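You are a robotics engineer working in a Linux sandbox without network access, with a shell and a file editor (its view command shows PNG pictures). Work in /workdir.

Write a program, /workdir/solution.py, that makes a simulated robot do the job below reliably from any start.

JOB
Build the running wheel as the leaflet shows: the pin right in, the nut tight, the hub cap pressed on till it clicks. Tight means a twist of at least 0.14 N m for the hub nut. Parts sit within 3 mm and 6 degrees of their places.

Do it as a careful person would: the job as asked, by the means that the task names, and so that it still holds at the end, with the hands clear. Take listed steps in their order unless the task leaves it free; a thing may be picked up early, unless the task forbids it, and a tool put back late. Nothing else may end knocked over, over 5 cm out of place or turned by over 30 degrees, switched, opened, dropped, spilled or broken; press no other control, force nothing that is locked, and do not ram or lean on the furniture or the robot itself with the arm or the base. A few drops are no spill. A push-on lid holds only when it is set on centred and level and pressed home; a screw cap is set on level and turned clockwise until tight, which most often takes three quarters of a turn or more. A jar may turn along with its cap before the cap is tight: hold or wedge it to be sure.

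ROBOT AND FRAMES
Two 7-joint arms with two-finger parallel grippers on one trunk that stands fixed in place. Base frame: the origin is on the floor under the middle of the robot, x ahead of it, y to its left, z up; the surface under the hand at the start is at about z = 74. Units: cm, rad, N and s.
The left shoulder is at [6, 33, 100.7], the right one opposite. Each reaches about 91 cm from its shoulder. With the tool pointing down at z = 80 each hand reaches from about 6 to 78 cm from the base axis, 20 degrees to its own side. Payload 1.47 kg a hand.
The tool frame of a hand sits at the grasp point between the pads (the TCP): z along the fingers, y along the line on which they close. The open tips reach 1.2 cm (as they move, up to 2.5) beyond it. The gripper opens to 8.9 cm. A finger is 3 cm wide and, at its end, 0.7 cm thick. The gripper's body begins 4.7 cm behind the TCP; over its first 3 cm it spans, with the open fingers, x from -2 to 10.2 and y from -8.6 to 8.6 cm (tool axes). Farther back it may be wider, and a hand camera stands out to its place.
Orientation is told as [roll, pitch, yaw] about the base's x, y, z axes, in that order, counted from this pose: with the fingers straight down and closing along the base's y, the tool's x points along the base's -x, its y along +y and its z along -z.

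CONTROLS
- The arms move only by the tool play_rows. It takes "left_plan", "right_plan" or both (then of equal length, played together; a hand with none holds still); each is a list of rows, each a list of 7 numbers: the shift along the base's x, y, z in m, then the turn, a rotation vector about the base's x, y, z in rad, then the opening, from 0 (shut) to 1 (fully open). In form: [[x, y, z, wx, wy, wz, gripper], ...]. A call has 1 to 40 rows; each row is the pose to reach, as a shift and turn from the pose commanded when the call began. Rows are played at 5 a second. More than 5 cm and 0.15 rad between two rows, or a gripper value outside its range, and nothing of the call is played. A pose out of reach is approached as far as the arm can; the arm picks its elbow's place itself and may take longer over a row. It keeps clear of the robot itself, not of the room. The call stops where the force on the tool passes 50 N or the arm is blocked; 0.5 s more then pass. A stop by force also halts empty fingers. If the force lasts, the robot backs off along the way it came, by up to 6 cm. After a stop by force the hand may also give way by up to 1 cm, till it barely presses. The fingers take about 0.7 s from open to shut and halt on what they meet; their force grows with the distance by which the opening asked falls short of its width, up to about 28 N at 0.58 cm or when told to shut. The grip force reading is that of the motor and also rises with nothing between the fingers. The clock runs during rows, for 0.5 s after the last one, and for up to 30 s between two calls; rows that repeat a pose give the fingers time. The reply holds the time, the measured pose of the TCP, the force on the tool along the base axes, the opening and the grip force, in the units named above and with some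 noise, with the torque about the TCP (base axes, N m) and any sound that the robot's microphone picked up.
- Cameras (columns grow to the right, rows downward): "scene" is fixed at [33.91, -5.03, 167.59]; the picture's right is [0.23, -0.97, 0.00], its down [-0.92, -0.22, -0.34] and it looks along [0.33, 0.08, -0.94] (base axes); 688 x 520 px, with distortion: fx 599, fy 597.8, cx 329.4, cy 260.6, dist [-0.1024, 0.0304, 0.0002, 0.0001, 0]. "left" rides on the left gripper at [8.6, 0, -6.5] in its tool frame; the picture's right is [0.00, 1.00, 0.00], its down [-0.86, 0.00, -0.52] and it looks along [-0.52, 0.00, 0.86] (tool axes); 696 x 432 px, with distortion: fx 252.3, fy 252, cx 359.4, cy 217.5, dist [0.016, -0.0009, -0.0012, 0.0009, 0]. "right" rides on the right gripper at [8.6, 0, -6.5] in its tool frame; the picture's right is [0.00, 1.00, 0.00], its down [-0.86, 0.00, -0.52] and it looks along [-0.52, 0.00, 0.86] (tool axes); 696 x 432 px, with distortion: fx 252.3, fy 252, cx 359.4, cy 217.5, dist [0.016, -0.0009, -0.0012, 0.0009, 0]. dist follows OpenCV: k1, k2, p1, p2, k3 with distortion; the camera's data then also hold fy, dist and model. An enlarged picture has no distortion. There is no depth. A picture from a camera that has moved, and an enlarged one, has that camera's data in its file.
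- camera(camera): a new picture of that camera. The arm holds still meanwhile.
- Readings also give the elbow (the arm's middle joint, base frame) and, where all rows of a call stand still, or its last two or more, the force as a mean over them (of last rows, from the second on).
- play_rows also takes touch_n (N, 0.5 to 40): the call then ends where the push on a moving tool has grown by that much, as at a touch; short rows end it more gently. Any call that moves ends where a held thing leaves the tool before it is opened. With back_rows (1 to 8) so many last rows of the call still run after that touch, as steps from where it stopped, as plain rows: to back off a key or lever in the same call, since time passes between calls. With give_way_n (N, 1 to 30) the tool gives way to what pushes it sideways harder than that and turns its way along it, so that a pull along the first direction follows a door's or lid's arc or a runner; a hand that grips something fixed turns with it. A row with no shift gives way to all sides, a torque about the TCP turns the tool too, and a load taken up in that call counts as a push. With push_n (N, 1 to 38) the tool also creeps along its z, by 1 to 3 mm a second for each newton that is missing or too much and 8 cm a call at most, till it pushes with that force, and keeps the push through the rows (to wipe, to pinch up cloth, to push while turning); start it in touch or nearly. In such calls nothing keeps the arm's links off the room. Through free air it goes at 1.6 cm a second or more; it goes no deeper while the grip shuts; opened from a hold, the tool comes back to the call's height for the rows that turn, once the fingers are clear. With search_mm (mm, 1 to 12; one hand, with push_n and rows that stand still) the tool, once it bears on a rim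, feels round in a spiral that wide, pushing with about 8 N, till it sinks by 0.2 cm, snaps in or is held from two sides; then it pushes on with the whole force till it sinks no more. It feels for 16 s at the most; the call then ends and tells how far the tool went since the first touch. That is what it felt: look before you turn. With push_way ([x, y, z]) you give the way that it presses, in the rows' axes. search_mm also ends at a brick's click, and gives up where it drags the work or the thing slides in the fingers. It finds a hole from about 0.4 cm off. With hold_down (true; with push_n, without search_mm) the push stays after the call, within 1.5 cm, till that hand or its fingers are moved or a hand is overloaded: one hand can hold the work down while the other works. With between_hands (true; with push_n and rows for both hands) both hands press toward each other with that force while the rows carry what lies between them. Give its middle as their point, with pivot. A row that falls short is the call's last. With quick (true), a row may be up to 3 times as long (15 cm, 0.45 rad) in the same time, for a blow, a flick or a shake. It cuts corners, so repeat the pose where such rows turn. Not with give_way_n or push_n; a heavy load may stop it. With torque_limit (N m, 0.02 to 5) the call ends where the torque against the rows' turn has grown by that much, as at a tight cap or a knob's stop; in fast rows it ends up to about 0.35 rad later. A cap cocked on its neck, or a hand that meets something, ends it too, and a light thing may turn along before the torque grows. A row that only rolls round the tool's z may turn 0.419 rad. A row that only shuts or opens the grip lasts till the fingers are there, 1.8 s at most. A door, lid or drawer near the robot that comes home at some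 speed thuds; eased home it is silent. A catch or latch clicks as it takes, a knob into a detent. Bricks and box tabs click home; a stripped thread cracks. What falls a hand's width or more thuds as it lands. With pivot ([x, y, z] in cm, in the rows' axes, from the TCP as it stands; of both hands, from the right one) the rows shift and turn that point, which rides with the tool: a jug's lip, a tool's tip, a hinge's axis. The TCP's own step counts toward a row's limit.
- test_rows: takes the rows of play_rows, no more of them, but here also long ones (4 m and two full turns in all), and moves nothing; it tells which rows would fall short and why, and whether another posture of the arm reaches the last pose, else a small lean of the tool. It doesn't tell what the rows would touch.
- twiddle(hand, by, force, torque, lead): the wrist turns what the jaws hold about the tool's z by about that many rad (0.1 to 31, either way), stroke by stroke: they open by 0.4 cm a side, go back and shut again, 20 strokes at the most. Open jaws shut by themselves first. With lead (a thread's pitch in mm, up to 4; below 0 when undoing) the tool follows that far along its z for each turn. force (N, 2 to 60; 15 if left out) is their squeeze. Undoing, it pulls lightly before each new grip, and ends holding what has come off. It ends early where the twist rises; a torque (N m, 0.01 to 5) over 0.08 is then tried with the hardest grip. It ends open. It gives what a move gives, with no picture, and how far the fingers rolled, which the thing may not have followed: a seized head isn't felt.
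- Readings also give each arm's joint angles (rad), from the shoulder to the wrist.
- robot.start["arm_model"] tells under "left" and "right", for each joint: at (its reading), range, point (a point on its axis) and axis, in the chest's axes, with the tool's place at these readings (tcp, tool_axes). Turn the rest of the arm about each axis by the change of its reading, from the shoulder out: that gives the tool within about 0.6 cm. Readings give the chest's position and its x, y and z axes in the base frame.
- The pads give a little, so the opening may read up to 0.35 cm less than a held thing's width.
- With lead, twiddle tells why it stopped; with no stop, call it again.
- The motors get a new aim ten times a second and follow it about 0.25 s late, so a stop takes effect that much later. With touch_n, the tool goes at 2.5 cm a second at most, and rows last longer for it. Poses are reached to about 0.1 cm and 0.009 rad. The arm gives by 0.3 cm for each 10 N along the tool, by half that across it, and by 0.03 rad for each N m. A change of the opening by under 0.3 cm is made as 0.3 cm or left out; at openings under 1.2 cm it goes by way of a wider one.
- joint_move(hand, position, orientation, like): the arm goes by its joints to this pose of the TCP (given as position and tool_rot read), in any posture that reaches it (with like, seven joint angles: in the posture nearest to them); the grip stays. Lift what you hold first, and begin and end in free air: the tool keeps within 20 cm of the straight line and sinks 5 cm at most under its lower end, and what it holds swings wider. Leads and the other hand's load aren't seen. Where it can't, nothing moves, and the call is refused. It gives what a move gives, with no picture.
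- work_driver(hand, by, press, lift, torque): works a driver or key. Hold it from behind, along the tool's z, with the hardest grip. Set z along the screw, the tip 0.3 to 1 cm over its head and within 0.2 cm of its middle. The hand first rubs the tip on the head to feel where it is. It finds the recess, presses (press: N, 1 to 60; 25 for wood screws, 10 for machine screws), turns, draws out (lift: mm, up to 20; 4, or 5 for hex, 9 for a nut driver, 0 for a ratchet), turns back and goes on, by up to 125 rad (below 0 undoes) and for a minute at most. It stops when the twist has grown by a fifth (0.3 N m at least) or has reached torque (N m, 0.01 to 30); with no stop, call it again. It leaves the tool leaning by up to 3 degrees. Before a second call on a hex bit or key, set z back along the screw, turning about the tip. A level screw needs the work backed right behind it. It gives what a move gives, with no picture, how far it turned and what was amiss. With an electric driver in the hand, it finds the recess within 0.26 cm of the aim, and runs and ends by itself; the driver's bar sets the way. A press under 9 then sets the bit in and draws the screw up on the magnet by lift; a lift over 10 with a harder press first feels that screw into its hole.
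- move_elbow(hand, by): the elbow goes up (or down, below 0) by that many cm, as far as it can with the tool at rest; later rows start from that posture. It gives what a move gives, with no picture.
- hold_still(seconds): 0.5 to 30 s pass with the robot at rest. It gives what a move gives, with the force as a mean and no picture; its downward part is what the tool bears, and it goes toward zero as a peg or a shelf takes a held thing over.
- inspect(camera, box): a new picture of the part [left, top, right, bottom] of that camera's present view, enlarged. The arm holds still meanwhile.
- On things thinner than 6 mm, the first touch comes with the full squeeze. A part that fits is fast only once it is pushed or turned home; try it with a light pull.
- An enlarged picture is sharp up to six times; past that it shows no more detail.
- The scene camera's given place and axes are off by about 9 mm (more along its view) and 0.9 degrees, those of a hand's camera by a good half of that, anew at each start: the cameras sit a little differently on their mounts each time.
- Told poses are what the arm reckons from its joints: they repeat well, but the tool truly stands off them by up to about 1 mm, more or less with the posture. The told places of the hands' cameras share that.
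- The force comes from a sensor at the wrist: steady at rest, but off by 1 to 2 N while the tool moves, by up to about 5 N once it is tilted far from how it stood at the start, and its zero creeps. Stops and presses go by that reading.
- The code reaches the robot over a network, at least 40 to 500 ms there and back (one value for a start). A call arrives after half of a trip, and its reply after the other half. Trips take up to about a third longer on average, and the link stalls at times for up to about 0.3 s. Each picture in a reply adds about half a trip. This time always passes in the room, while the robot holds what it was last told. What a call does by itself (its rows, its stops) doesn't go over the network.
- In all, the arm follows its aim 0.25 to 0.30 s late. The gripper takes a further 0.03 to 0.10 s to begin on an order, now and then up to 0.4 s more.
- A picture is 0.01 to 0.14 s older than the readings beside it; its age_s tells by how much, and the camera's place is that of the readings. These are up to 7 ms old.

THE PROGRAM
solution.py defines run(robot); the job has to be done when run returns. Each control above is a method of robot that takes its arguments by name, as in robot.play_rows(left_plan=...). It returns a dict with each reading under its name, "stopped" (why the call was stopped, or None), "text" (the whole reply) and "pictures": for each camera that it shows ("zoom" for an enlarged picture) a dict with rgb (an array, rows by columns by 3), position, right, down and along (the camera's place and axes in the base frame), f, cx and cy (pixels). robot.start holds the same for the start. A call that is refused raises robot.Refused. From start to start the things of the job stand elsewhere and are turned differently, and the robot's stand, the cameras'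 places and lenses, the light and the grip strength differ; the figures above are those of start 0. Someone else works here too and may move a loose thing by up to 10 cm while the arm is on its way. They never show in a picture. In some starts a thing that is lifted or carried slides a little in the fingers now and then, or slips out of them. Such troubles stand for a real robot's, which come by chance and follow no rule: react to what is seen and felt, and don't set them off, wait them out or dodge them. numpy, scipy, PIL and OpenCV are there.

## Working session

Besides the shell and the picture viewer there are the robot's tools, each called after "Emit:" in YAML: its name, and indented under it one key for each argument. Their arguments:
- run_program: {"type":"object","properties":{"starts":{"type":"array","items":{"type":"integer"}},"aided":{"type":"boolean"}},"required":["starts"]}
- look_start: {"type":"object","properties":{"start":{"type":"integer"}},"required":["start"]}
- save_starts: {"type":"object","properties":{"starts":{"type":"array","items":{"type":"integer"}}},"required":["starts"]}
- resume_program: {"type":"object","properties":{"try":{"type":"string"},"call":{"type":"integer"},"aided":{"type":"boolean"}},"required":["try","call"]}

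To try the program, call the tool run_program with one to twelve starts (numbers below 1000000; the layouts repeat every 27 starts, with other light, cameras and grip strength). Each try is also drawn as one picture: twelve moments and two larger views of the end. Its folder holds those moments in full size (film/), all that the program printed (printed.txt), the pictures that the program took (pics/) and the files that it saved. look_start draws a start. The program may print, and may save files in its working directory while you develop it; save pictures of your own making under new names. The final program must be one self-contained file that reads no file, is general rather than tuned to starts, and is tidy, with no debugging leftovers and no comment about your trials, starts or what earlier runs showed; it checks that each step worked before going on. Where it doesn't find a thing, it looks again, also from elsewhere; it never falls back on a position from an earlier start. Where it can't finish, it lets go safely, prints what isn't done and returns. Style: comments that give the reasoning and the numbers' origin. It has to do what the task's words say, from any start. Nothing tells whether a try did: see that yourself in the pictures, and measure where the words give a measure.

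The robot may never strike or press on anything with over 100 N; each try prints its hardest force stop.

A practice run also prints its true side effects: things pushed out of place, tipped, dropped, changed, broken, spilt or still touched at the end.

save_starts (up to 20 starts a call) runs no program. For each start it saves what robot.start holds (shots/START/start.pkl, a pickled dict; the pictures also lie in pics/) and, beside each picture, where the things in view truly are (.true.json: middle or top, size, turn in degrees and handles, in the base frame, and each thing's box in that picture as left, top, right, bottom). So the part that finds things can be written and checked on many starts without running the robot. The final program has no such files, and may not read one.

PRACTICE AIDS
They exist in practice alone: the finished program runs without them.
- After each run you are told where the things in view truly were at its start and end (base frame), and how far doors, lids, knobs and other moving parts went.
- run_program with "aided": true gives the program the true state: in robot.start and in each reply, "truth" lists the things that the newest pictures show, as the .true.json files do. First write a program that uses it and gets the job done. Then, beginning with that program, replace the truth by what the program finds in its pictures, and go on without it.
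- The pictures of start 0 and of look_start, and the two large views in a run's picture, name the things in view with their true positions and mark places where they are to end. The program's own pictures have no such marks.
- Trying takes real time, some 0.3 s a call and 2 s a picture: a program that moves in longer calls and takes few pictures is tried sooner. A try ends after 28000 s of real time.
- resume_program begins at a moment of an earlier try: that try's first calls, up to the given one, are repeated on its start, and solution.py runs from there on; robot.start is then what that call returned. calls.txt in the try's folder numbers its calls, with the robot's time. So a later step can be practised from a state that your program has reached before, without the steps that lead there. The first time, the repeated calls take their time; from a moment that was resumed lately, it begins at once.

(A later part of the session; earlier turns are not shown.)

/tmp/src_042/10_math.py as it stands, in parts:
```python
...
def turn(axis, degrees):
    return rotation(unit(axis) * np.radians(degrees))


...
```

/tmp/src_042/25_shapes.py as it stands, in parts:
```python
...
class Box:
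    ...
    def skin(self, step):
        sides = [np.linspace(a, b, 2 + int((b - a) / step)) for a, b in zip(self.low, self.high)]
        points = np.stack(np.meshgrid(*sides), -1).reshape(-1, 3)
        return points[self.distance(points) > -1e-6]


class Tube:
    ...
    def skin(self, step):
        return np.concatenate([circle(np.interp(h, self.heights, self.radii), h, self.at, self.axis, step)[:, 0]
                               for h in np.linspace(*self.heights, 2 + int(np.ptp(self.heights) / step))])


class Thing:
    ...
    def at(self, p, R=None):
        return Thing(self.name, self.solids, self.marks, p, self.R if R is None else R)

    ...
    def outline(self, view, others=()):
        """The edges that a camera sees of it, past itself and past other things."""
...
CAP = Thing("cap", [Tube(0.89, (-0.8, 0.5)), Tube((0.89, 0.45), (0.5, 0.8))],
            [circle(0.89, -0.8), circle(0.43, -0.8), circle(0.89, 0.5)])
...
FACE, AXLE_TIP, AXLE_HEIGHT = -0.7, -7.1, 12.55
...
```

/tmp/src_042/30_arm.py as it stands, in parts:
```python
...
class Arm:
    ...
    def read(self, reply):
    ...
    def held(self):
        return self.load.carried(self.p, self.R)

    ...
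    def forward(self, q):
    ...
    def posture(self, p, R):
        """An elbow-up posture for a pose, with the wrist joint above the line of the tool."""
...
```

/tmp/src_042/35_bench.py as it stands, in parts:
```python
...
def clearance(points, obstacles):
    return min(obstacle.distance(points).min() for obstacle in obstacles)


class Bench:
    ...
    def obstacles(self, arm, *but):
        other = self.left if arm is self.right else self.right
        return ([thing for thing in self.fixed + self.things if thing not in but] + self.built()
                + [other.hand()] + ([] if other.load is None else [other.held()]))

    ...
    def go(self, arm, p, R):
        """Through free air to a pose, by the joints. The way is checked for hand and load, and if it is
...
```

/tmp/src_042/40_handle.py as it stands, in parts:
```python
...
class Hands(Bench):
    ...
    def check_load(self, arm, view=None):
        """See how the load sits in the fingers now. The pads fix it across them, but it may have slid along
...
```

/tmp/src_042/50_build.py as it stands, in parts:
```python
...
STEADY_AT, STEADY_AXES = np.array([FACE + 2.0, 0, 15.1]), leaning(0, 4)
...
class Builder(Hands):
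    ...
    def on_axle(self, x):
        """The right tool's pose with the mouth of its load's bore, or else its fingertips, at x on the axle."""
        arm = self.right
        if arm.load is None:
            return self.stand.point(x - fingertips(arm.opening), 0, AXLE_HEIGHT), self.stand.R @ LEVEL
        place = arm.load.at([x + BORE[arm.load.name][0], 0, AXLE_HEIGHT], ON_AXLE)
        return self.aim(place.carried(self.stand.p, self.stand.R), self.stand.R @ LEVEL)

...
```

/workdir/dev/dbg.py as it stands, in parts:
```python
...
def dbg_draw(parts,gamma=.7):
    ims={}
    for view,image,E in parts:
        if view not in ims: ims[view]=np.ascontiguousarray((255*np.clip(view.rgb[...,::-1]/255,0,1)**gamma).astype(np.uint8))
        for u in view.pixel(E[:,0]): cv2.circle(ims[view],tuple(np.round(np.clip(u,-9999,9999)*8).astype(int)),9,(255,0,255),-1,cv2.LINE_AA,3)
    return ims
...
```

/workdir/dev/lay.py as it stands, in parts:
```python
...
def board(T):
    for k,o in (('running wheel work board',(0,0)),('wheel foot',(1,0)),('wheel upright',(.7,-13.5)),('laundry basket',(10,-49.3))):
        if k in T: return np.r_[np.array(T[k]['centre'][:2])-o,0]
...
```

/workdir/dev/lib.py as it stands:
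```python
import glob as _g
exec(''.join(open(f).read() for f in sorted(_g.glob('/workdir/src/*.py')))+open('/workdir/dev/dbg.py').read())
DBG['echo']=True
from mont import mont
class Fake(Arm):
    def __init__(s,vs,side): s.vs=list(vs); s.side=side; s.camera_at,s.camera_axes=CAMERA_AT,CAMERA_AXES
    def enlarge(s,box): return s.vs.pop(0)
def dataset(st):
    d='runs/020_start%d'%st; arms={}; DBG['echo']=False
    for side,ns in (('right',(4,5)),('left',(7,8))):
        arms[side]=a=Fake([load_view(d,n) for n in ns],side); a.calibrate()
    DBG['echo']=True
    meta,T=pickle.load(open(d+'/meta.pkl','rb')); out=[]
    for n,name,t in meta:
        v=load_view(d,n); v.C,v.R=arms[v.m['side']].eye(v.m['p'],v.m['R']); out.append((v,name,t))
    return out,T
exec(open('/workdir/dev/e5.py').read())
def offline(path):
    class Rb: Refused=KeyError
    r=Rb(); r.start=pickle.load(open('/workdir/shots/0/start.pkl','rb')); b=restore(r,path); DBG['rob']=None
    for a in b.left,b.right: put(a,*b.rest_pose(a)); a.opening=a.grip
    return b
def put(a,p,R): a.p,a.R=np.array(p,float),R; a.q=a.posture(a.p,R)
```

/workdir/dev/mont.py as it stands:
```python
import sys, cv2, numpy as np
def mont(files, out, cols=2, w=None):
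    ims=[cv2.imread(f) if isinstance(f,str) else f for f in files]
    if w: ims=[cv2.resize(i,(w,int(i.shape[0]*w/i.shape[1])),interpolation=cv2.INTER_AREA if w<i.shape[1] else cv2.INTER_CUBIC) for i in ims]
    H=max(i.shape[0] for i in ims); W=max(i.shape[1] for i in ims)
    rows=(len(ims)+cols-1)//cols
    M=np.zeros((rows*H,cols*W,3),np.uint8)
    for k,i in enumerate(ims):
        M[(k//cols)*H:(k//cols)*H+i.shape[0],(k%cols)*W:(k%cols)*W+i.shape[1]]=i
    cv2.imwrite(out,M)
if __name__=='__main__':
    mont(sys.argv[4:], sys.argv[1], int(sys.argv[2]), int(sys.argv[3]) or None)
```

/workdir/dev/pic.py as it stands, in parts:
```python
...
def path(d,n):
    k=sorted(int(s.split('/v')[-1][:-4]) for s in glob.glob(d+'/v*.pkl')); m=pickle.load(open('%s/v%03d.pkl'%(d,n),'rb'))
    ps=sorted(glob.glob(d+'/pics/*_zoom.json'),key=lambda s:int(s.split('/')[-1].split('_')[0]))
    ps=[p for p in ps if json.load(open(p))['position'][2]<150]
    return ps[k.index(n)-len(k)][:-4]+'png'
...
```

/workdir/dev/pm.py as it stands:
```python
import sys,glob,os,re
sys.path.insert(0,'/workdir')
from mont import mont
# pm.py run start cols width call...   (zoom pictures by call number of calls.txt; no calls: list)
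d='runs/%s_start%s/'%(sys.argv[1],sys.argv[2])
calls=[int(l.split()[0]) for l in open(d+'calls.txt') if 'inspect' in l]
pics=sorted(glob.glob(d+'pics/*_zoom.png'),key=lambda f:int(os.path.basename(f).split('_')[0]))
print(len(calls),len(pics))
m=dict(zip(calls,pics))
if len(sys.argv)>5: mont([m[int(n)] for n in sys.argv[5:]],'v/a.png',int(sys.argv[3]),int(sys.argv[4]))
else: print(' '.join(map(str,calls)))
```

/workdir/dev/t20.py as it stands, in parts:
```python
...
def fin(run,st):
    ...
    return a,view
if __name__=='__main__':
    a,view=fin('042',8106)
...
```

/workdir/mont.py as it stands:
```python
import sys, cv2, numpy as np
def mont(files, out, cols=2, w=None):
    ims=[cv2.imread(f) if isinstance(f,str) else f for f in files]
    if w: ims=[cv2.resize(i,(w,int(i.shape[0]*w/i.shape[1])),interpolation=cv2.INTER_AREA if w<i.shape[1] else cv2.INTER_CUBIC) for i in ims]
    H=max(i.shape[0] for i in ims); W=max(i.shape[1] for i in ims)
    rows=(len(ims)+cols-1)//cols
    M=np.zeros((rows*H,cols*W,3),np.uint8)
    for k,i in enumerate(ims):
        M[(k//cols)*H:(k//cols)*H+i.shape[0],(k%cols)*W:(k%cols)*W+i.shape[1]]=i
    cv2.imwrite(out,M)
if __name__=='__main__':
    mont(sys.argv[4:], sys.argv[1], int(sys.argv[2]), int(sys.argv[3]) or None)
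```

View /workdir/v/a.png

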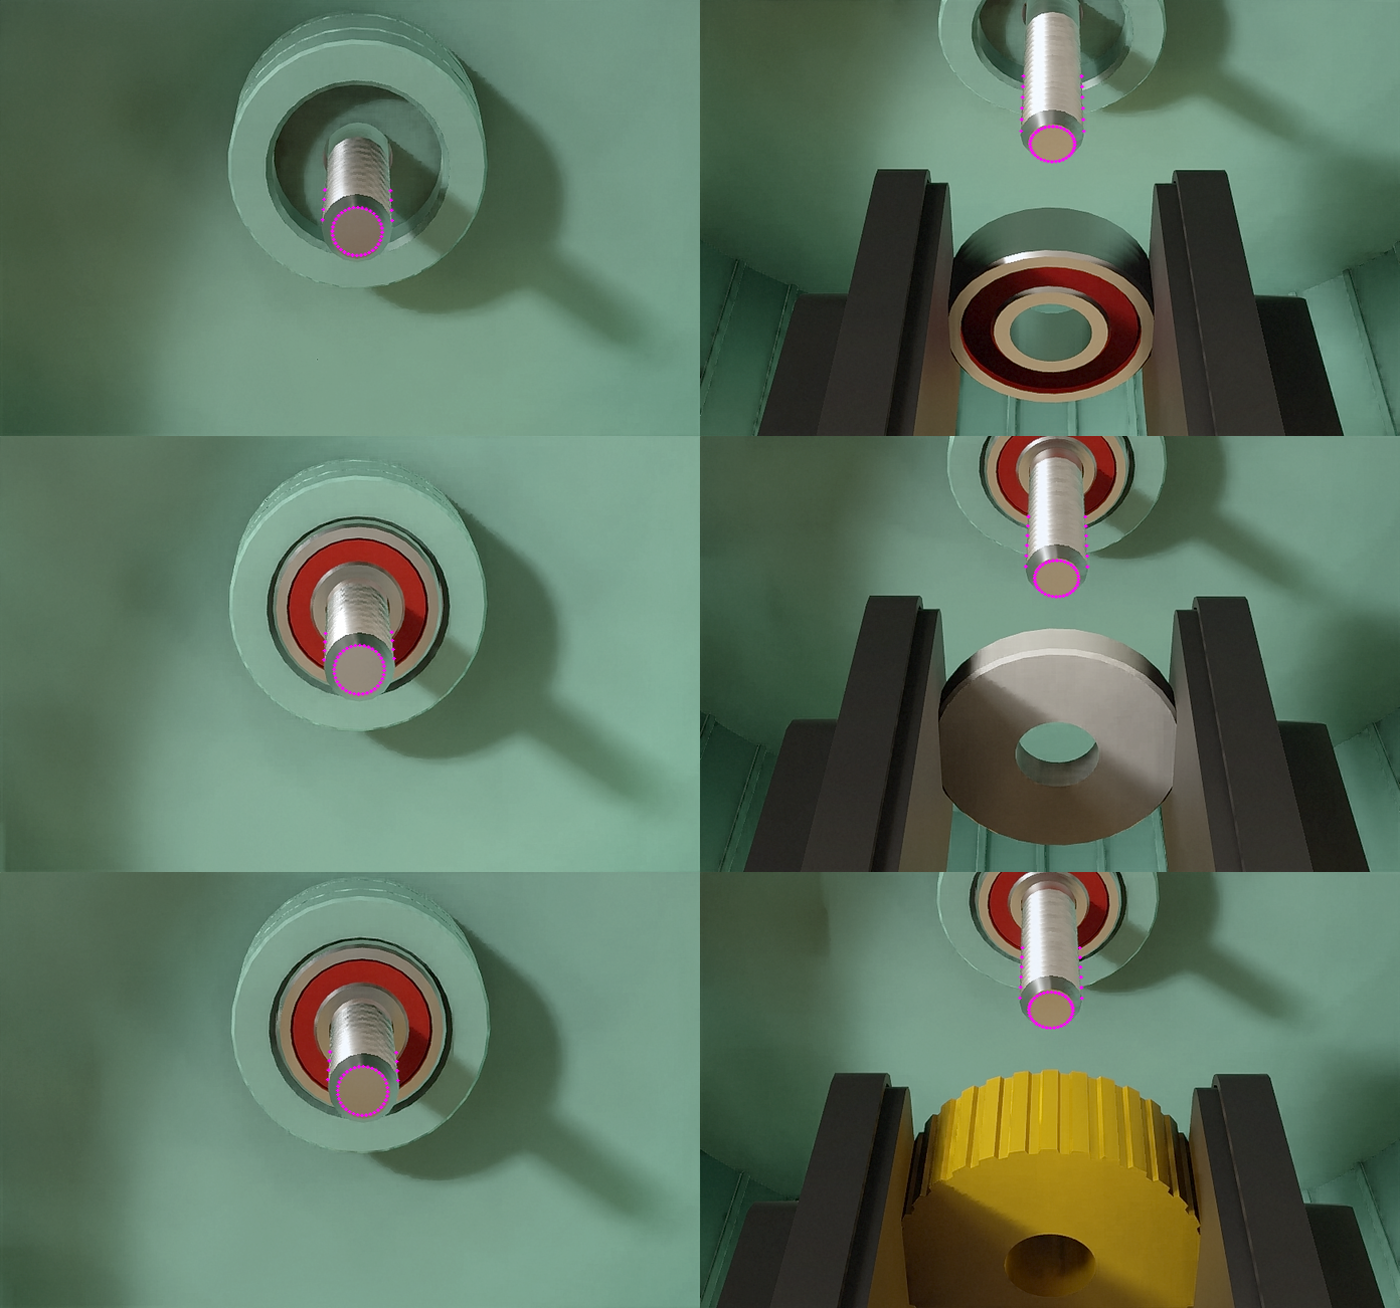

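```bash
cd /workdir && for n in washer spacer bearing drum; do echo $n; cat runs/03[6-9]_*/log.txt runs/04[01]_*/log.txt 2>/dev/null | grep "\] home $n" | awk '{printf "%s ",$4}'; echo; done; for d in runs/03[6-9]_*; do grep '\] home' $d/log.txt | awk '{printf "%s%s ",substr($3,1,1),$4}'; echo; done | grep -v '^$' | head -50; python3 dev/pm.py 042 8126; cat runs/042_start8126/printed.txt; tail -130 runs/042_start8126/calls.txt | awk '{printf "%s:%s:%s ",$1,$2,substr($4,1,4)}'
```

```text
washer
0.01 -0.23 0.03 -0.19 -0.01 -0.22 -0.01 -0.20 0.01 -0.20 0.02 0.02 -0.22 0.01 0.05 -0.01 -0.27 -0.02 -0.20 0.01 -0.20 -0.00 -0.23 -0.00 -0.22 -0.00 -0.21 -0.01 -0.21 -0.00 -0.20 0.01 -0.23 0.02 -0.23 -0.00 -0.23 -0.00 -0.26 0.01 -0.02 -0.24 -0.01 -0.22 -0.01 -0.19 -0.01 -0.26 -0.01 -0.02 0.16 -0.00 -0.02 -0.02 -0.24 -0.00 -0.16 -0.02 -0.24 -0.01 -0.23 -0.01 -0.00 -0.24 -0.00 -0.25 -0.02 -0.23 -0.02 
spacer
-0.04 -0.01 -0.01 -0.02 -0.02 -0.02 0.01 -0.02 -0.01 0.01 -0.04 -0.01 -0.01 -0.03 -0.00 -0.00 -0.03 -0.03 -0.01 -0.03 -0.04 -0.02 -0.03 -0.00 -0.03 -0.02 -0.03 -0.00 0.00 0.01 -0.02 -0.02 -0.03 -0.02 -0.05 -0.00 -0.04 
bearing
0.02 1.22 -0.26 0.97 0.00 0.60 -0.21 0.83 -0.02 0.59 -0.25 1.21 -0.02 0.57 -0.21 1.15 0.01 0.80 -0.23 0.97 -0.03 0.63 -0.21 1.49 -0.00 0.59 -0.24 1.27 -0.02 1.08 0.04 1.07 -0.03 1.52 -0.28 1.23 -0.01 1.20 -0.25 1.46 0.64 -0.03 1.30 0.40 -0.25 1.75 1.22 -0.00 1.64 0.95 -0.17 0.38 0.03 0.92 -0.20 0.78 0.01 0.63 -0.21 0.79 -0.03 0.93 -0.23 1.71 0.02 0.63 -0.25 1.57 -0.05 0.61 -0.17 1.54 -0.01 0.60 -0.26 1.59 0.01 0.81 -0.23 1.25 -0.02 1.14 -0.25 1.77 -0.02 1.48 0.56 -0.04 1.00 -0.24 0.72 -0.04 0.56 -0.24 0.17 0.76 -0.22 1.64 0.90 -0.06 1.19 0.32 -0.25 1.55 -0.03 1.13 -0.02 1.02 0.14 0.96 -0.02 1.46 0.03 1.31 -0.22 0.43 -0.04 0.57 -0.23 0.09 0.69 -0.22 1.06 -0.00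 0.90 -0.23 0.52 -0.01 1.13 -0.25 0.47 -0.01 1.06 -0.21 1.09 -0.03 1.02 -0.25 0.01 1.39 -0.25 0.92 -0.03 
drum
-0.08 -0.08 -0.09 -0.07 -0.04 -0.08 -0.06 -0.09 -0.09 -0.10 -0.09 -0.05 -0.08 -0.06 -0.10 -0.08 -0.13 -0.09 -0.09 -0.08 -0.10 -0.07 0.05 -0.06 -0.08 -0.15 -0.08 -0.13 -0.02 -0.11 -0.13 -0.07 -0.11 -0.08 -0.10 
w0.01 s-0.04 b0.02 d-0.08 b1.22 b-0.26 w-0.23 
w0.03 s-0.01 b0.97 b0.00 d-0.08 b0.60 b-0.21 w-0.19 
w-0.01 s-0.01 b0.83 b-0.02 d-0.09 b0.59 b-0.25 w-0.22 
w-0.01 s-0.02 b1.21 b-0.02 d-0.07 b0.57 b-0.21 w-0.20 
w0.01 s-0.02 b1.15 b0.01 d-0.04 b0.80 b-0.23 w-0.20 
w0.02 s-0.02 b0.97 b-0.03 d-0.08 b0.63 b-0.21 
w0.02 s0.01 b1.49 b-0.00 d-0.06 b0.59 b-0.24 w-0.22 
w0.01 s-0.02 b1.27 b-0.02 d-0.09 b1.08 b0.04 w0.05 
w-0.01 s-0.01 b1.07 b-0.03 d-0.09 b1.52 b-0.28 w-0.27 
w-0.02 s0.01 b1.23 b-0.01 d-0.10 b1.20 b-0.25 w-0.20 
w0.01 s-0.04 b1.46 b0.64 b-0.03 d-0.09 b1.30 b0.40 b-0.25 w-0.20 
w-0.00 s-0.01 b1.75 b1.22 b-0.00 d-0.05 b1.64 b0.95 b-0.17 w-0.23 
w-0.00 s-0.01 b0.38 b0.03 d-0.08 b0.92 b-0.20 w-0.22 
w-0.00 s-0.03 b0.78 b0.01 d-0.06 b0.63 b-0.21 w-0.21 
w-0.01 s-0.00 b0.79 b-0.03 d-0.10 b0.93 b-0.23 w-0.21 
w-0.00 s-0.00 b1.71 b0.02 d-0.08 b0.63 b-0.25 w-0.20 
w0.01 s-0.03 b1.57 b-0.05 d-0.13 b0.61 b-0.17 w-0.23 
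w0.02 s-0.03 b1.54 b-0.01 d-0.09 b0.60 b-0.26 w-0.23 
w-0.00 s-0.01 b1.59 b0.01 d-0.09 b0.81 b-0.23 w-0.23 
w-0.00 s-0.03 b1.25 b-0.02 d-0.08 b1.14 b-0.25 w-0.26 
w0.01 s-0.04 b1.77 b-0.02 
w-0.02 s-0.02 b1.48 b0.56 b-0.04 d-0.10 b1.00 b-0.24 w-0.24 
w-0.01 s-0.03 b0.72 b-0.04 d-0.07 b0.56 b-0.24 w-0.22 
w-0.01 s-0.00 b0.17 d0.05 b0.76 b-0.22 w-0.19 
w-0.01 s-0.03 b1.64 b0.90 b-0.06 d-0.06 b1.19 b0.32 b-0.25 w-0.26 
w-0.01 s-0.02 b1.55 b-0.03 d-0.08 
w-0.02 s-0.03 b1.13 b-0.02 d-0.15 b1.02 b0.14 w0.16 
w-0.00 s-0.00 b0.96 b-0.02 
w-0.02 s0.00 b1.46 b0.03 d-0.08 b1.31 b-0.22 
w-0.02 s0.01 b0.43 b-0.04 d-0.13 b0.57 b-0.23 w-0.24 
w-0.00 s-0.02 b0.09 d-0.02 b0.69 b-0.22 w-0.16 
w-0.02 s-0.02 b1.06 b-0.00 d-0.11 b0.90 b-0.23 w-0.24 
w-0.01 s-0.03 b0.52 b-0.01 d-0.13 b1.13 b-0.25 w-0.23 
w-0.01 
w-0.00 s-0.02 b0.47 b-0.01 d-0.07 b1.06 b-0.21 w-0.24 
w-0.00 s-0.05 b1.09 b-0.03 d-0.11 b1.02 b-0.25 w-0.25 
w-0.02 s-0.00 b0.01 d-0.08 b1.39 b-0.25 w-0.23 
w-0.02 s-0.04 b0.92 b-0.03 d-0.10 
108 108
3 4 7 8 12 15 19 22 25 28 32 35 39 42 46 54 58 62 65 78 81 86 94 97 108 111 117 126 130 133 145 149 152 156 165 171 174 193 196 200 209 218 221 225 234 237 240 258 261 265 268 271 275 283 286 289 341 344 348 357 367 370 375 383 387 398 401 408 415 419 439 442 446 453 458 461 496 499 503 510 515 518 537 540 545 556 562 565 603 606 610 617 629 632 637 640 645 648 653 656 661 664 669 672 677 680 685 688
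Stopped: the left arm does not reach [ 73.  10. 101.]. Not done: the hub cap clicked on.
561:923.9:hold 562:924.1:insp 563:925.4:play 564:926.6:hold 565:926.7:insp 566:928.5:play 567:929.4:play 568:930.3:play 569:932.6:play 570:934.5:play 571:941.6:play 572:948.8:play 573:951.1:play 574:952.0:play 575:953.2:play 576:954.5:play 577:956.0:play 578:956.9:play 579:959.1:play 580:959.9:play 581:961.2:play 582:962.1:play 583:964.3:play 584:965.1:play 585:966.4:play 586:967.3:play 587:968.6:play 588:1028.6:twid 589:1090.0:twid 590:1112.4:twid 591:1113.7:play 592:1115.2:play 593:1117.6:play 594:1118.5:play 595:1120.6:play 596:1121.5:play 597:1122.8:play 598:1123.6:play 599:1126.5:play 600:1128.6:play 601:1132.7:join 602:1133.8:hold 603:1133.9:insp 604:1136.0:join 605:1137.2:hold 606:1137.3:insp 607:1139.0:play 608:1140.0:join 609:1141.2:hold 610:1141.3:insp 611:1142.5:play 612:1144.6:play 613:1146.1:play 614:1147.4:play 615:1148.9:play 616:1150.0:hold 617:1150.2:insp 618:1152.6:join 619:1153.8:play 620:1155.5:play 621:1157.2:play 622:1158.6:play 623:1160.0:play 624:1161.1:play 625:1163.2:play 626:1166.4:join 627:1168.4:join 628:1169.5:hold 629:1169.7:insp 630:1171.8:join 631:1173.0:hold 632:1173.1:insp 633:1175.2:join 634:1176.1:play 635:1178.7:join 636:1179.8:hold 637:1180.0:insp 638:1182.2:join 639:1183.3:hold 640:1183.4:insp 641:1185.5:join 642:1187.2:play 643:1189.8:join 644:1190.9:hold 645:1191.1:insp 646:1193.3:join 647:1194.4:hold 648:1194.6:insp 649:1196.8:join 650:1197.7:play 651:1200.3:join 652:1201.4:hold 653:1201.5:insp 654:1203.7:join 655:1204.9:hold 656:1205.0:insp 657:1207.1:join 658:1208.0:play 659:1210.6:join 660:1211.7:hold 661:1211.9:insp 662:1214.1:join 663:1215.2:hold 664:1215.4:insp 665:1217.6:join 666:1218.5:play 667:1221.1:join 668:1222.3:hold 669:1222.4:insp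 670:1224.6:join 671:1225.8:hold 672:1225.9:insp 673:1228.2:join 674:1229.0:play 675:1231.7:join 676:1232.8:hold 677:1232.9:insp 678:1235.1:join 679:1236.3:hold 680:1236.4:insp 681:1247.9:join 682:1248.7:play 683:1252.1:join 684:1253.2:hold 685:1253.4:insp 686:1255.6:join 687:1256.7:hold 688:1256.9:insp 689:1259.1:join 690:1260.0:play 
```

```bash
cd /workdir && grep -h "remedy" runs/03[6-9]_*/log.txt runs/04[01]_*/log.txt | wc -l; grep -h -B3 "remedy" runs/03[6-9]_*/log.txt | grep -v "wring\|   T" | grep -B2 remedy | cut -c1-120 | head -60; for d in runs/042_*; do echo -n "$d: "; awk 'NR>1 && $4=="play_rows" && $2-t>4.0 && NR>250 {printf "%s(%.0f) ",$1,$2-t} {t=$2}' $d/calls.txt; echo; done | cut -c1-330
```

```text
89
[281] advance -5.50 4 short 1.48 [ 4.3 -4.4 -1.1]
[283] remedy 2.79 [-11.7  -8.7   5.1]
--
[426] advance -5.50 4 short 1.45 [ 4.3 -4.9 -1.5]
[428] remedy 1.86 [-11.1  -9.8   4.4]
--
[487] SAVED s_washer8
[488] advance -5.50 4 short 1.55 [ 4.2 -4.4 -1.1]
[489] remedy 2.77 [-1.7  -5.04 -0.42]
--
[278] advance -5.50 4 short 1.43 [-0.2 -0.4 -0.4]
[280] remedy 1.92 [-12.4  -4.6   4.5]
--
[443] advance -5.50 4 short 1.46 [-1.  -0.6 -0.4]
[445] remedy 1.42 [-13.1  -3.7   4.3]
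--
[362] SAVED s_spacer4
[363] advance -5.50 4 short 1.45 [-0.3 -1.   0.6]
[364] remedy 6.02 [-1.86 -1.24  1.87]
--
[405] advance -5.50 4 short 1.21 [-1.  -1.2  1.8]
[407] remedy 1.62 [-13.6  -4.3   6.7]
--
[523] SAVED s_drum6
[524] advance -5.50 4 short 1.37 [ 0.  -0.5 -1.7]
[525] remedy 4.37 [-3.23 -0.8  -1.97]
--
[568] advance -5.50 4 short 1.44 [-0.5 -0.8  0. ]
[570] remedy 1.79 [-12.9  -4.9   4.5]
--
[283] advance -5.50 4 short 1.35 [-0.2  0.2  0. ]
[285] remedy 1.20 [-12.9  -2.3   3.5]
--
[454] advance -5.50 4 short 1.53 [-0.5 -0.4  0.3]
[456] remedy 1.57 [-14.3  -3.9   5.8]
--
[308] advance -5.50 4 short 1.45 [-0.7  0.2  0.2]
[310] remedy 1.12 [-13.5  -3.5   4. ]
--
[460] SAVED s_drum6
[461] advance -5.50 4 short 1.44 [-1.2  0.4 -1.4]
[462] remedy 4.22 [-3.2   0.03 -1.63]
--
[503] advance -5.50 4 short 1.51 [-1.1 -0.1  1. ]
[505] remedy 1.40 [-14.7  -3.8   4.6]
--
[313] SAVED s_washer3
[314] advance -5.50 4 short 1.36 [-1.3 -0.9  0.4]
[315] remedy 6.28 [-7.39 -0.99  1.48]
--
[399] advance -5.50 4 short 1.40 [-1.5 -0.5  0.2]
[401] remedy 1.15 [-11.1  -2.7   2.9]
--
[568] advance -5.50 4 short 1.40 [-1.8 -0.7  0.5]
[570] remedy 1.46 [-13.4  -4.5   4.7]
--
[191] SAVED s_washer3
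[192] advance -5.50 4 short 1.65 [-0.3 -0.5  0. ]
[193] remedy 6.32 [-4.67 -0.59  0.9 ]
--
runs/042_start8103: 257(7) 266(8) 290(6) 291(6) 292(6) 303(6) 402(5) 436(6) 437(6) 438(6) 452(4) 461(5) 495(4) 506(4) 539(7) 540(7) 601(11) 
runs/042_start8104: 272(7) 281(8) 305(6) 306(6) 307(6) 308(6) 318(4) 328(5) 329(4) 339(6) 444(5) 453(9) 479(6) 480(6) 492(4) 502(5) 542(4) 578(7) 579(7) 603(5) 
runs/042_start8106: 251(7) 283(6) 284(6) 285(6) 286(6) 297(5) 311(6) 417(5) 426(8) 450(6) 451(6) 474(4) 476(4) 486(5) 519(19) 529(4) 564(7) 565(7) 
runs/042_start8107: 
runs/042_start8108: 258(6) 259(6) 260(6) 270(5) 283(6) 409(5) 439(6) 440(6) 452(4) 462(5) 501(4) 558(7) 559(7) 583(5) 
runs/042_start8109: 251(7) 260(8) 283(6) 284(6) 285(6) 296(5) 297(5) 307(6) 395(4) 409(5) 418(8) 443(6) 444(6) 456(4) 457(4) 459(5) 460(4) 470(5) 503(4) 514(5) 546(8) 547(8) 
runs/042_start8111: 251(6) 252(6) 253(6) 264(6) 275(6) 376(5) 385(7) 410(6) 411(6) 422(4) 434(4) 435(4) 444(5) 486(5) 520(7) 521(8) 
runs/042_start8115: 286(7) 295(8) 319(6) 320(6) 321(6) 331(4) 343(6) 444(5) 453(8) 477(6) 478(6) 501(4) 542(4) 573(7) 574(7) 595(4) 608(10) 639(11) 659(10) 
runs/042_start8116: 279(6) 280(6) 281(6) 305(6) 405(5) 414(6) 438(6) 439(6) 460(5) 517(13) 543(7) 544(7) 
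runs/042_start8122: 278(7) 308(6) 309(6) 310(6) 311(6) 322(4) 325(4) 334(6) 346(6) 447(5) 456(8) 480(6) 481(6) 482(6) 497(4) 506(5) 548(4) 587(13) 614(13) 637(7) 638(7) 
runs/042_start8124: 262(7) 272(7) 281(8) 303(6) 304(6) 305(6) 306(6) 316(5) 329(6) 425(9) 447(5) 459(5) 494(6) 495(6) 496(6) 520(5) 561(4) 570(13) 595(7) 596(7) 
runs/042_start8126: 253(7) 262(7) 294(6) 295(6) 296(6) 297(6) 319(5) 320(4) 321(4) 332(6) 434(5) 466(6) 467(6) 490(5) 532(4) 541(13) 571(7) 572(7) 
```

```bash
cd /workdir && rm -f v/a.png && python3 dev/pm.py 042 8126 3 520 603 606 610 617 629 632 && python3 - <<'E'
import glob,json,os
d='/workdir/runs/042_start8126/'
calls=[int(l.split()[0]) for l in open(d+'calls.txt') if 'inspect' in l]
pics=sorted(glob.glob(d+'pics/*_zoom.json'),key=lambda f:int(os.path.basename(f).split('_')[0]))
for c,p in list(zip(calls,pics))[-22:-14]: j=json.load(open(p)); print(c,j['position'],j['along'])
E
```

```text
108 108
562 [48.06, 9.17, 93.5] [0.8725, 0.0054, -0.4886]
565 [52.34, 9.07, 96.47] [0.8728, 0.0082, -0.4879]
603 [46.86, -22.07, 97.23] [-0.0187, -0.0051, -0.9998]
606 [57.67, -19.44, 95.9] [-0.4996, -0.1252, -0.8571]
610 [58.31, -18.71, 90.42] [-0.487, -0.1739, -0.8559]
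617 [58.34, -18.75, 91.37] [-0.4846, -0.1733, -0.8574]
629 [45.1, -6.39, 96.29] [-0.0171, -0.0081, -0.9998]
632 [54.49, -0.24, 95.97] [-0.4294, -0.2833, -0.8576]
```

View /workdir/v/a.png

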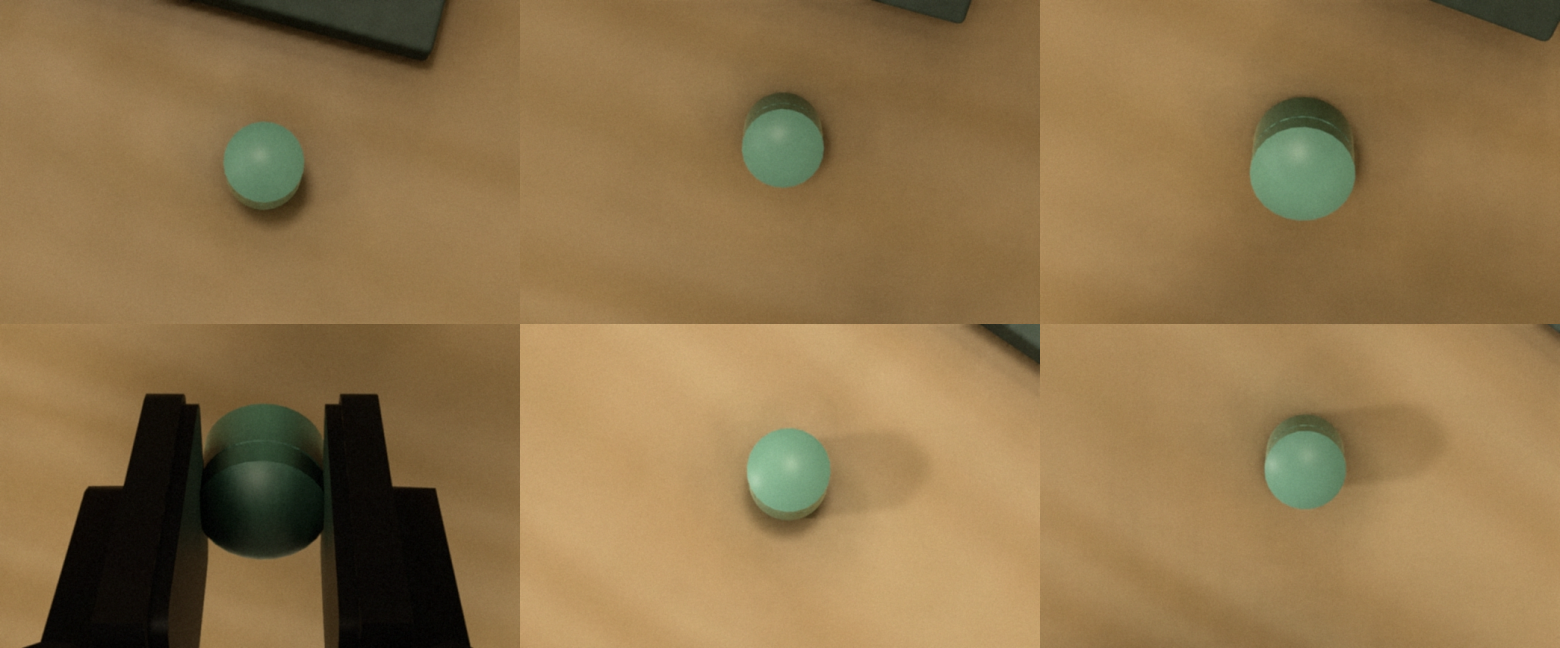

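```bash
cd /workdir && ls -d runs/*start{26,53,2726,5426} 2>/dev/null; ls runs/*start2726/s*.pkl runs/*start5426/s*.pkl 2>/dev/null | xargs -n1 basename | tr '\n' ' '; cat dev/t18.py | head -30; ls runs/042_start8126/pics | grep 'zoom.png' | tail -22 | tr '\n' ' '; grep -h "refused" runs/03[7-9]*/log.txt runs/04[01]*/log.txt | wc -l;  grep -h "TROUBLE" runs/03[7-9]*/log.txt runs/04[01]*/log.txt | sed -E 's/^\[[0-9]+\] //; s/\[.*//' | sort | uniq -c | sort -rn
```

```text
runs/020_start53
runs/022_start53
runs/034_start53
runs/036_start2726
runs/037_start2726
runs/039_start5426
runs/040_start2726
s1.pkl s10.pkl s2.pkl s3.pkl s4.pkl s5.pkl s6.pkl s7.pkl s8.pkl s9.pkl s_bearing5.pkl s_bearing7.pkl s_cap10.pkl s_drum6.pkl s_nut9.pkl s_spacer4.pkl s_washer3.pkl s_washer8.pkl s1.pkl s10.pkl s2.pkl s3.pkl s4.pkl s5.pkl s6.pkl s7.pkl s8.pkl s9.pkl s_bearing5.pkl s_bearing7.pkl s_cap10.pkl s_drum6.pkl s_nut9.pkl s_spacer4.pkl s_washer3.pkl s_washer8.pkl s1.pkl s2.pkl s3.pkl s4.pkl s5.pkl s6.pkl s_bearing5.pkl s_drum6.pkl s_spacer4.pkl s_washer3.pkl import sys; sys.path.insert(0,'/workdir/dev'); sys.path.insert(0,'/workdir')
from lib import *
b=offline('/workdir/runs/039_start5418/s5.pkl'); DBG['echo']=False; import builtins
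def dbg(*a): pass
import lib; lib.dbg=dbg
b.holding=0; B=b.board.p; e=B[0]-14.5
for name,sh,h in (('washer',WASHER,.2),('bearing',BEARING,.35),('spacer',SPACER,.6),('nut',NUT,.68),('cap',CAP,.8)):
    r=sh.solids[0].radii[0]; out=[]
    for p in [(e-r-.03,y,74+h) for y in (-12,-2,8,20,30)]+[(x,B[1]-34-r-.03,74+h) for x in (50,58)]+[(b.stand.p[0]-10.5-r-.03,B[1]+y,74.9+h) for y in (-4,3)]+[(b.stand.p[0]+x,b.stand.p[1]+s*(7.5+r+.03),74.9+h) for x in (-6,0) for s in (1,-1)]:
        th=sh.at(p); t0=time.time(); res='-'
        if b.plan_grip(b.right,th,fitting_grips(th)): res='F'
        else:
            g=list(moving_grips(th))
            res='R' if b.plan_grip(b.right,th,g) else 'L' if b.plan_grip(b.left,th,g) else '-'
        out.append('%s%.0f'%(res,time.time()-t0))
    print(name,' '.join(out),flush=True)
617_zoom.png 620_zoom.png 661_zoom.png 664_zoom.png 668_zoom.png 676_zoom.png 688_zoom.png 691_zoom.png 696_zoom.png 699_zoom.png 704_zoom.png 707_zoom.png 712_zoom.png 715_zoom.png 721_zoom.png 724_zoom.png 729_zoom.png 732_zoom.png 737_zoom.png 740_zoom.png 745_zoom.png 748_zoom.png 308
     45 TROUBLE forced drop
     20 TROUBLE the nut is not where it was
     18 TROUBLE the washer could not be brought into a pose to grip
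     17 TROUBLE neither hand can get at the upright
     13 TROUBLE no free way for the right arm to 
     11 TROUBLE the washer was not found
     11 TROUBLE the drum was not found
     10 TROUBLE the fingers met something on the way to the pin
     10 TROUBLE the fingers did not close on the washer
     10 TROUBLE neither hand can get at the spacer
      9 TROUBLE the bearing was not found
      7 TROUBLE the cap was not found
      7 TROUBLE neither hand can get at the bearing
      6 TROUBLE the right arm was stopped on its way: stopped (right hand): the held thing left the tool; the commanded pose is now the measured one
      6 TROUBLE neither hand can get at the pin
      5 TROUBLE there is no room for the left hand at 
      5 TROUBLE the left hand did not get hold of the upright
      4 TROUBLE fake
      3 TROUBLE the nut did not take the thread
      3 TROUBLE the drum slipped out of the fingers
      3 TROUBLE the drum is not where it was
      3 TROUBLE neither hand can get at the washer
      2 TROUBLE the pin did not go into its hole
      2 TROUBLE the nut was not found
      2 TROUBLE the nut slipped out of the fingers
      2 TROUBLE the fingers did not close on the bearing
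      1 TROUBLE there is no room for the right hand at 
      1 TROUBLE the washer slipped out of the fingers
      1 TROUBLE the upright slipped out of the fingers
      1 TROUBLE the upright is not where it was
      1 TROUBLE the upright could not be brought into a pose to grip
      1 TROUBLE the right arm was stopped on its way: stopped (left hand): the held thing left the tool; the commanded pose is now the measured one
      1 TROUBLE the pin slipped out of the fingers
      1 TROUBLE the fingers met something on the way to the washer
      1 TROUBLE the fingers met something on the way to the drum
      1 TROUBLE the fingers did not close on the spacer
      1 TROUBLE the fingers did not close on the nut
      1 TROUBLE the fingers did not close on the cap
      1 TROUBLE the cap slipped out of the fingers
      1 TROUBLE the cap is not where it was
      1 TROUBLE the bearing slipped out of the fingers
      1 TROUBLE no free way for the left arm to 
```

```bash
cd /workdir && cat > dev/t21.py <<'E'
exec(open('/workdir/dev/t20.py').read().split("if __name__")[0])
a,view=fin('042',8126)
v=view(617,1.75); print(v.p,v.Rt[:,2],v.Rt[:,1])
w=view(562,2.8); print(w.p,w.Rt[:,2]); w2=view(565,2.8); print(w2.p)
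b=offline('/workdir/runs/037_start2726/s_cap10.pkl')
h=b.measured[1]; st=b.measured[0]; print(st.p,h,b.board.p,b.right.elbow_limit,b.holding)
put(b.left,h,st.R@STEADY_AXES); b.left.opening=3.5
put(b.right,v.p,v.Rt); b.right.opening=1.75; print(b.right.q,b.right.forward(b.right.q)[2][3],b.right.load.p)
class A(Exception): pass
b.leg=lambda arm,p,R,q: print('leg',p,q) or True
p,R=b.on_axle(AXLE_TIP-7); print(p-3*Z,b.right.posture(p-3*Z,R))
b.go(b.right,p-3*Z,R)
E
python3 dev/t21.py; grep -h "no free way" runs/03[7-9]*/log.txt runs/04[01]*/log.txt -H | cut -c1-120
```

```text
right cal [-0.33  0.31 -0.48] [-0.07  0.33 -0.13] 1.00
[ 50.27 -21.67  84.85] [ 0.    0.01 -1.  ] [ 0.34 -0.94 -0.  ]
[54.84  9.21 85.12] [1.   0.01 0.03]
[59.13  9.17 88.09]
[72.09  9.39 75.78] [73.07  9.32 90.8 ] [67.85  9.06 74.9 ] -39.63803620763265 6
[ 0.25  0.13  0.    2.26  0.01  0.75 -0.11] [ 14.63 -30.82 129.11] [-0.05  0.01  2.22]
[54.92  9.37 85.29] [ 1.02  0.74  0.    1.93 -2.08  1.35  2.73]
go right [54.92  9.37 85.29] 0 2.00
leg [54.92  9.37 85.29] [ 1.02  0.74  0.    1.93 -2.08  1.35  2.73]
runs/037_start2714/log.txt:[224] TROUBLE no free way for the right arm to [51.  9. 85.]
runs/038_start2719/log.txt:[1216] TROUBLE no free way for the right arm to [57. 13. 89.]
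runs/038_start2724/log.txt:[355] TROUBLE no free way for the right arm to [56.  8. 85.]
runs/039_start2712/log.txt:[498] TROUBLE no free way for the right arm to [49. 29. 93.]
runs/039_start2712/log.txt:[508] TROUBLE no free way for the right arm to [50. 29. 93.]
runs/039_start2712/log.txt:[518] TROUBLE no free way for the right arm to [50. 29. 93.]
runs/039_start2712/log.txt:[528] TROUBLE no free way for the right arm to [50. 29. 93.]
runs/039_start2712/log.txt:[538] TROUBLE no free way for the right arm to [50. 29. 93.]
runs/039_start2712/log.txt:[548] TROUBLE no free way for the right arm to [50. 29. 93.]
runs/039_start2712/log.txt:[558] TROUBLE no free way for the right arm to [50. 29. 93.]
runs/039_start2712/log.txt:[568] TROUBLE no free way for the right arm to [50. 29. 93.]
runs/039_start2712/log.txt:[578] TROUBLE no free way for the right arm to [50. 29. 93.]
runs/039_start2713/log.txt:[400] TROUBLE no free way for the left arm to [74.  3. 84.]
runs/039_start5403/log.txt:[139] TROUBLE no free way for the right arm to [63.  1. 85.]
```

```bash
cd /workdir && cat >> dev/t21.py <<'E'
ims=[]
for z in 2.0,2.1,2.2:
    a.load=CAP.at([0,0,z],turn(X,180)); v=view(617,1.72); v.screens.append(a.held()); Hands.__new__(Hands).check_load(a,v); print(a.load.p,a.load.R[:,2])
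    ims+=list(dbg_draw([(v,None,a.held().outline(v))],.5).values())
    b.right.load=a.load
    p,R=b.on_axle(AXLE_TIP-7); print(p-3*Z,b.right.posture(p-3*Z,R))
    try: b.go(b.right,p-3*Z,R)
    except Trouble as t: print(t)
mont(ims,'v/a.png',3,560)
for tilt in -16,-12,-8,-4,4,8,12,16:
    b.right.load=CAP.at([0,0,2.13],turn(Y,tilt)@turn(X,180))
    for x,dz in (7,3),(2,0),(-1,0):
        p,R=b.on_axle(AXLE_TIP-x); print(tilt,x,R[2,2].round(2),b.right.posture(p-dz*Z,R), clearance(p-dz*Z+b.right.skin()@R.T,b.obstacles(b.right)).round(1))
E
rm -f v/a.png; python3 dev/t21.py | tail -n +10; grep -h -B4 -A3 "no free way" runs/037_start2714/log.txt runs/038_start2724/log.txt | cut -c1-170
```

```text
load cap [ 0.01 -0.    2.23] moved [ 0.01 -0.    0.23] turned [ 0.    0.53 -0.  ] share 0.72 op 1.72 n 8
[ 0.01 -0.    2.23] [-0.01  0.   -1.  ]
[54.91  9.36 85.28] [ 1.01  0.73  0.    1.93 -2.07  1.32  2.73]
go right [54.91  9.36 85.28] 0 2.00
leg [54.91  9.36 85.28] [ 1.01  0.73  0.    1.93 -2.07  1.32  2.73]
load cap [-0.01  0.    2.26] moved [-0.01  0.    0.16] turned [-0.06  0.47  0.  ] share 0.70 op 1.72 n 8
[-0.01  0.    2.26] [-0.01 -0.   -1.  ]
[54.89  9.36 85.3 ] [ 1.01  0.73  0.    1.93 -2.07  1.32  2.73]
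go right [54.89  9.36 85.3 ] 0 2.00
leg [54.89  9.36 85.3 ] [ 1.01  0.73  0.    1.93 -2.07  1.32  2.73]
load cap [0.   0.   2.24] moved [0.   0.   0.04] turned [-0.05  0.57  0.  ] share 0.71 op 1.72 n 8
[0.   0.   2.24] [-0.01 -0.   -1.  ]
[54.9   9.36 85.29] [ 1.01  0.73  0.    1.93 -2.07  1.32  2.72]
go right [54.9   9.36 85.29] 0 2.00
leg [54.9   9.36 85.29] [ 1.01  0.73  0.    1.93 -2.07  1.32  2.72]
-16 7 0.28 [ 1.04  0.94  0.    1.83 -2.16  1.66  2.83] -1.7
-16 2 0.28 [ 0.95  0.91 -0.    1.76 -2.24  1.57  2.77] 1.3
-16 -1 0.28 [ 0.9   0.95 -0.    1.68 -2.29  1.52  2.75] -0.2
-12 7 0.21 [ 1.04  0.88  0.    1.87 -2.14  1.58  2.81] 0.2
-12 2 0.21 [ 0.95  0.86 -0.    1.79 -2.22  1.49  2.75] 2.1
-12 -1 0.21 [ 0.9   0.9  -0.    1.71 -2.26  1.44  2.73] -0.2
-8 7 0.14 [ 1.03  0.83  0.    1.89 -2.12  1.5   2.79] 2.2
-8 2 0.14 [ 0.94  0.81  0.    1.81 -2.19  1.4   2.72] 2.1
-8 -1 0.14 [ 0.89  0.85 -0.    1.73 -2.23  1.36  2.71] -0.2
-4 7 0.07 [ 1.02  0.78  0.    1.91 -2.1   1.42  2.76] 4.1
-4 2 0.07 [ 0.93  0.76  0.    1.83 -2.17  1.32  2.69] 2.1
-4 -1 0.07 [ 0.88  0.81  0.    1.74 -2.2   1.28  2.68] -0.2
4 7 -0.07 [ 1.01  0.69 -0.    1.94 -2.05  1.24  2.69] 5.3
4 2 -0.07 [ 0.91  0.69 -0.    1.84 -2.1   1.15  2.62] 2.1
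4 -1 -0.07 [ 0.87  0.73 -0.    1.75 -2.13  1.11  2.6 ] -0.2
8 7 -0.14 [ 0.99  0.65 -0.    1.94 -2.01  1.16  2.65] 5.3
8 2 -0.14 [ 0.9   0.65 -0.    1.84 -2.05  1.07  2.57] 2.1
8 -1 -0.14 [ 0.85  0.7  -0.    1.75 -2.08  1.02  2.55] -0.2
12 7 -0.2 [ 0.97  0.62 -0.    1.94 -1.98  1.08  2.61] 5.3
12 2 -0.2 [ 0.88  0.62 -0.    1.83 -2.01  0.99  2.52] 2.1
12 -1 -0.2 [ 0.84  0.68 -0.    1.74 -2.03  0.94  2.5 ] -0.2
16 7 -0.27 [ 0.96  0.59 -0.    1.94 -1.93  1.    2.55] 5.3
16 2 -0.27 [ 0.86  0.6   0.    1.82 -1.95  0.91  2.46] 2.1
16 -1 -0.27 [ 0.82  0.65 -0.    1.73 -1.96  0.86  2.43] -0.2
[212] grip washer z [-0. -0. -1.] y [ 0.34 -0.94 -0.  ] depth 0.11 gap 1.40
[213] go right [50.73  9.38 84.51] 0 1.62
[216] above washer [50.7   9.37 75.11] tilt 0.0 yaw -0.0 share 0.98 err [-0.2   0.07  0.01] (true tilt 180 yaw -78.0)
[224] load washer [-0.02 -0.01  2.48] moved [-0.01 -0.01  0.07] turned [-0.1 -0.6 -0. ] share 0.90 op 2.56 n 1
[224] TROUBLE no free way for the right arm to [51.  9. 85.]
[224] go right [42.65 -4.68 83.71] 0 2.00
[232] go left [ 40.  42. 103.] 0 2.00
[233] go right [ 36.77 -10.1   86.79] 0 2.00
--
[351] refused 0.84
[351] go right [51.15  4.   88.64] 0 2.00
[354] examine spacer [55.61  7.89 75.35] tilt 0.1 yaw -0.0 share 0.87 err [ 0.01 -0.11 -0.35] (true tilt 90 yaw 33.0)
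[354] grip spacer z [-0.  0. -1.] y [-0.34 -0.94  0.  ] depth 0.24 gap 0.70
[355] TROUBLE no free way for the right arm to [56.  8. 85.]
[355] go right [49.4   2.72 87.42] 0 2.00
[358] go right [52.56 10.03 89.39] 0 2.00
[358] refused 1.10
```

View /workdir/v/a.png

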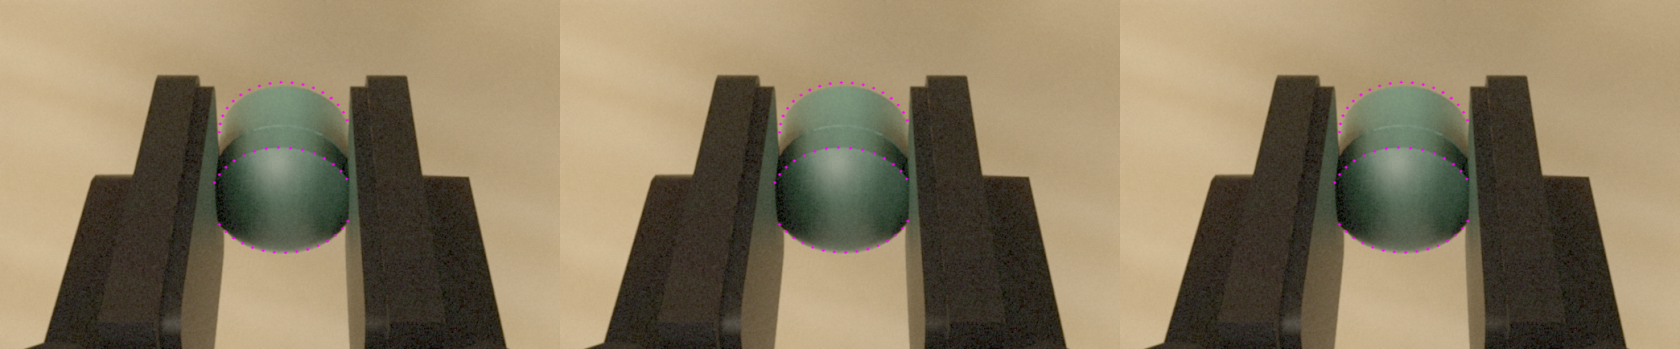

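Emit:
save_starts:
  starts: [8107]

```text
shots/8107: start.pkl, pics/000_scene.true.json, pics/000_right.true.json, pics/000_left.true.json
```

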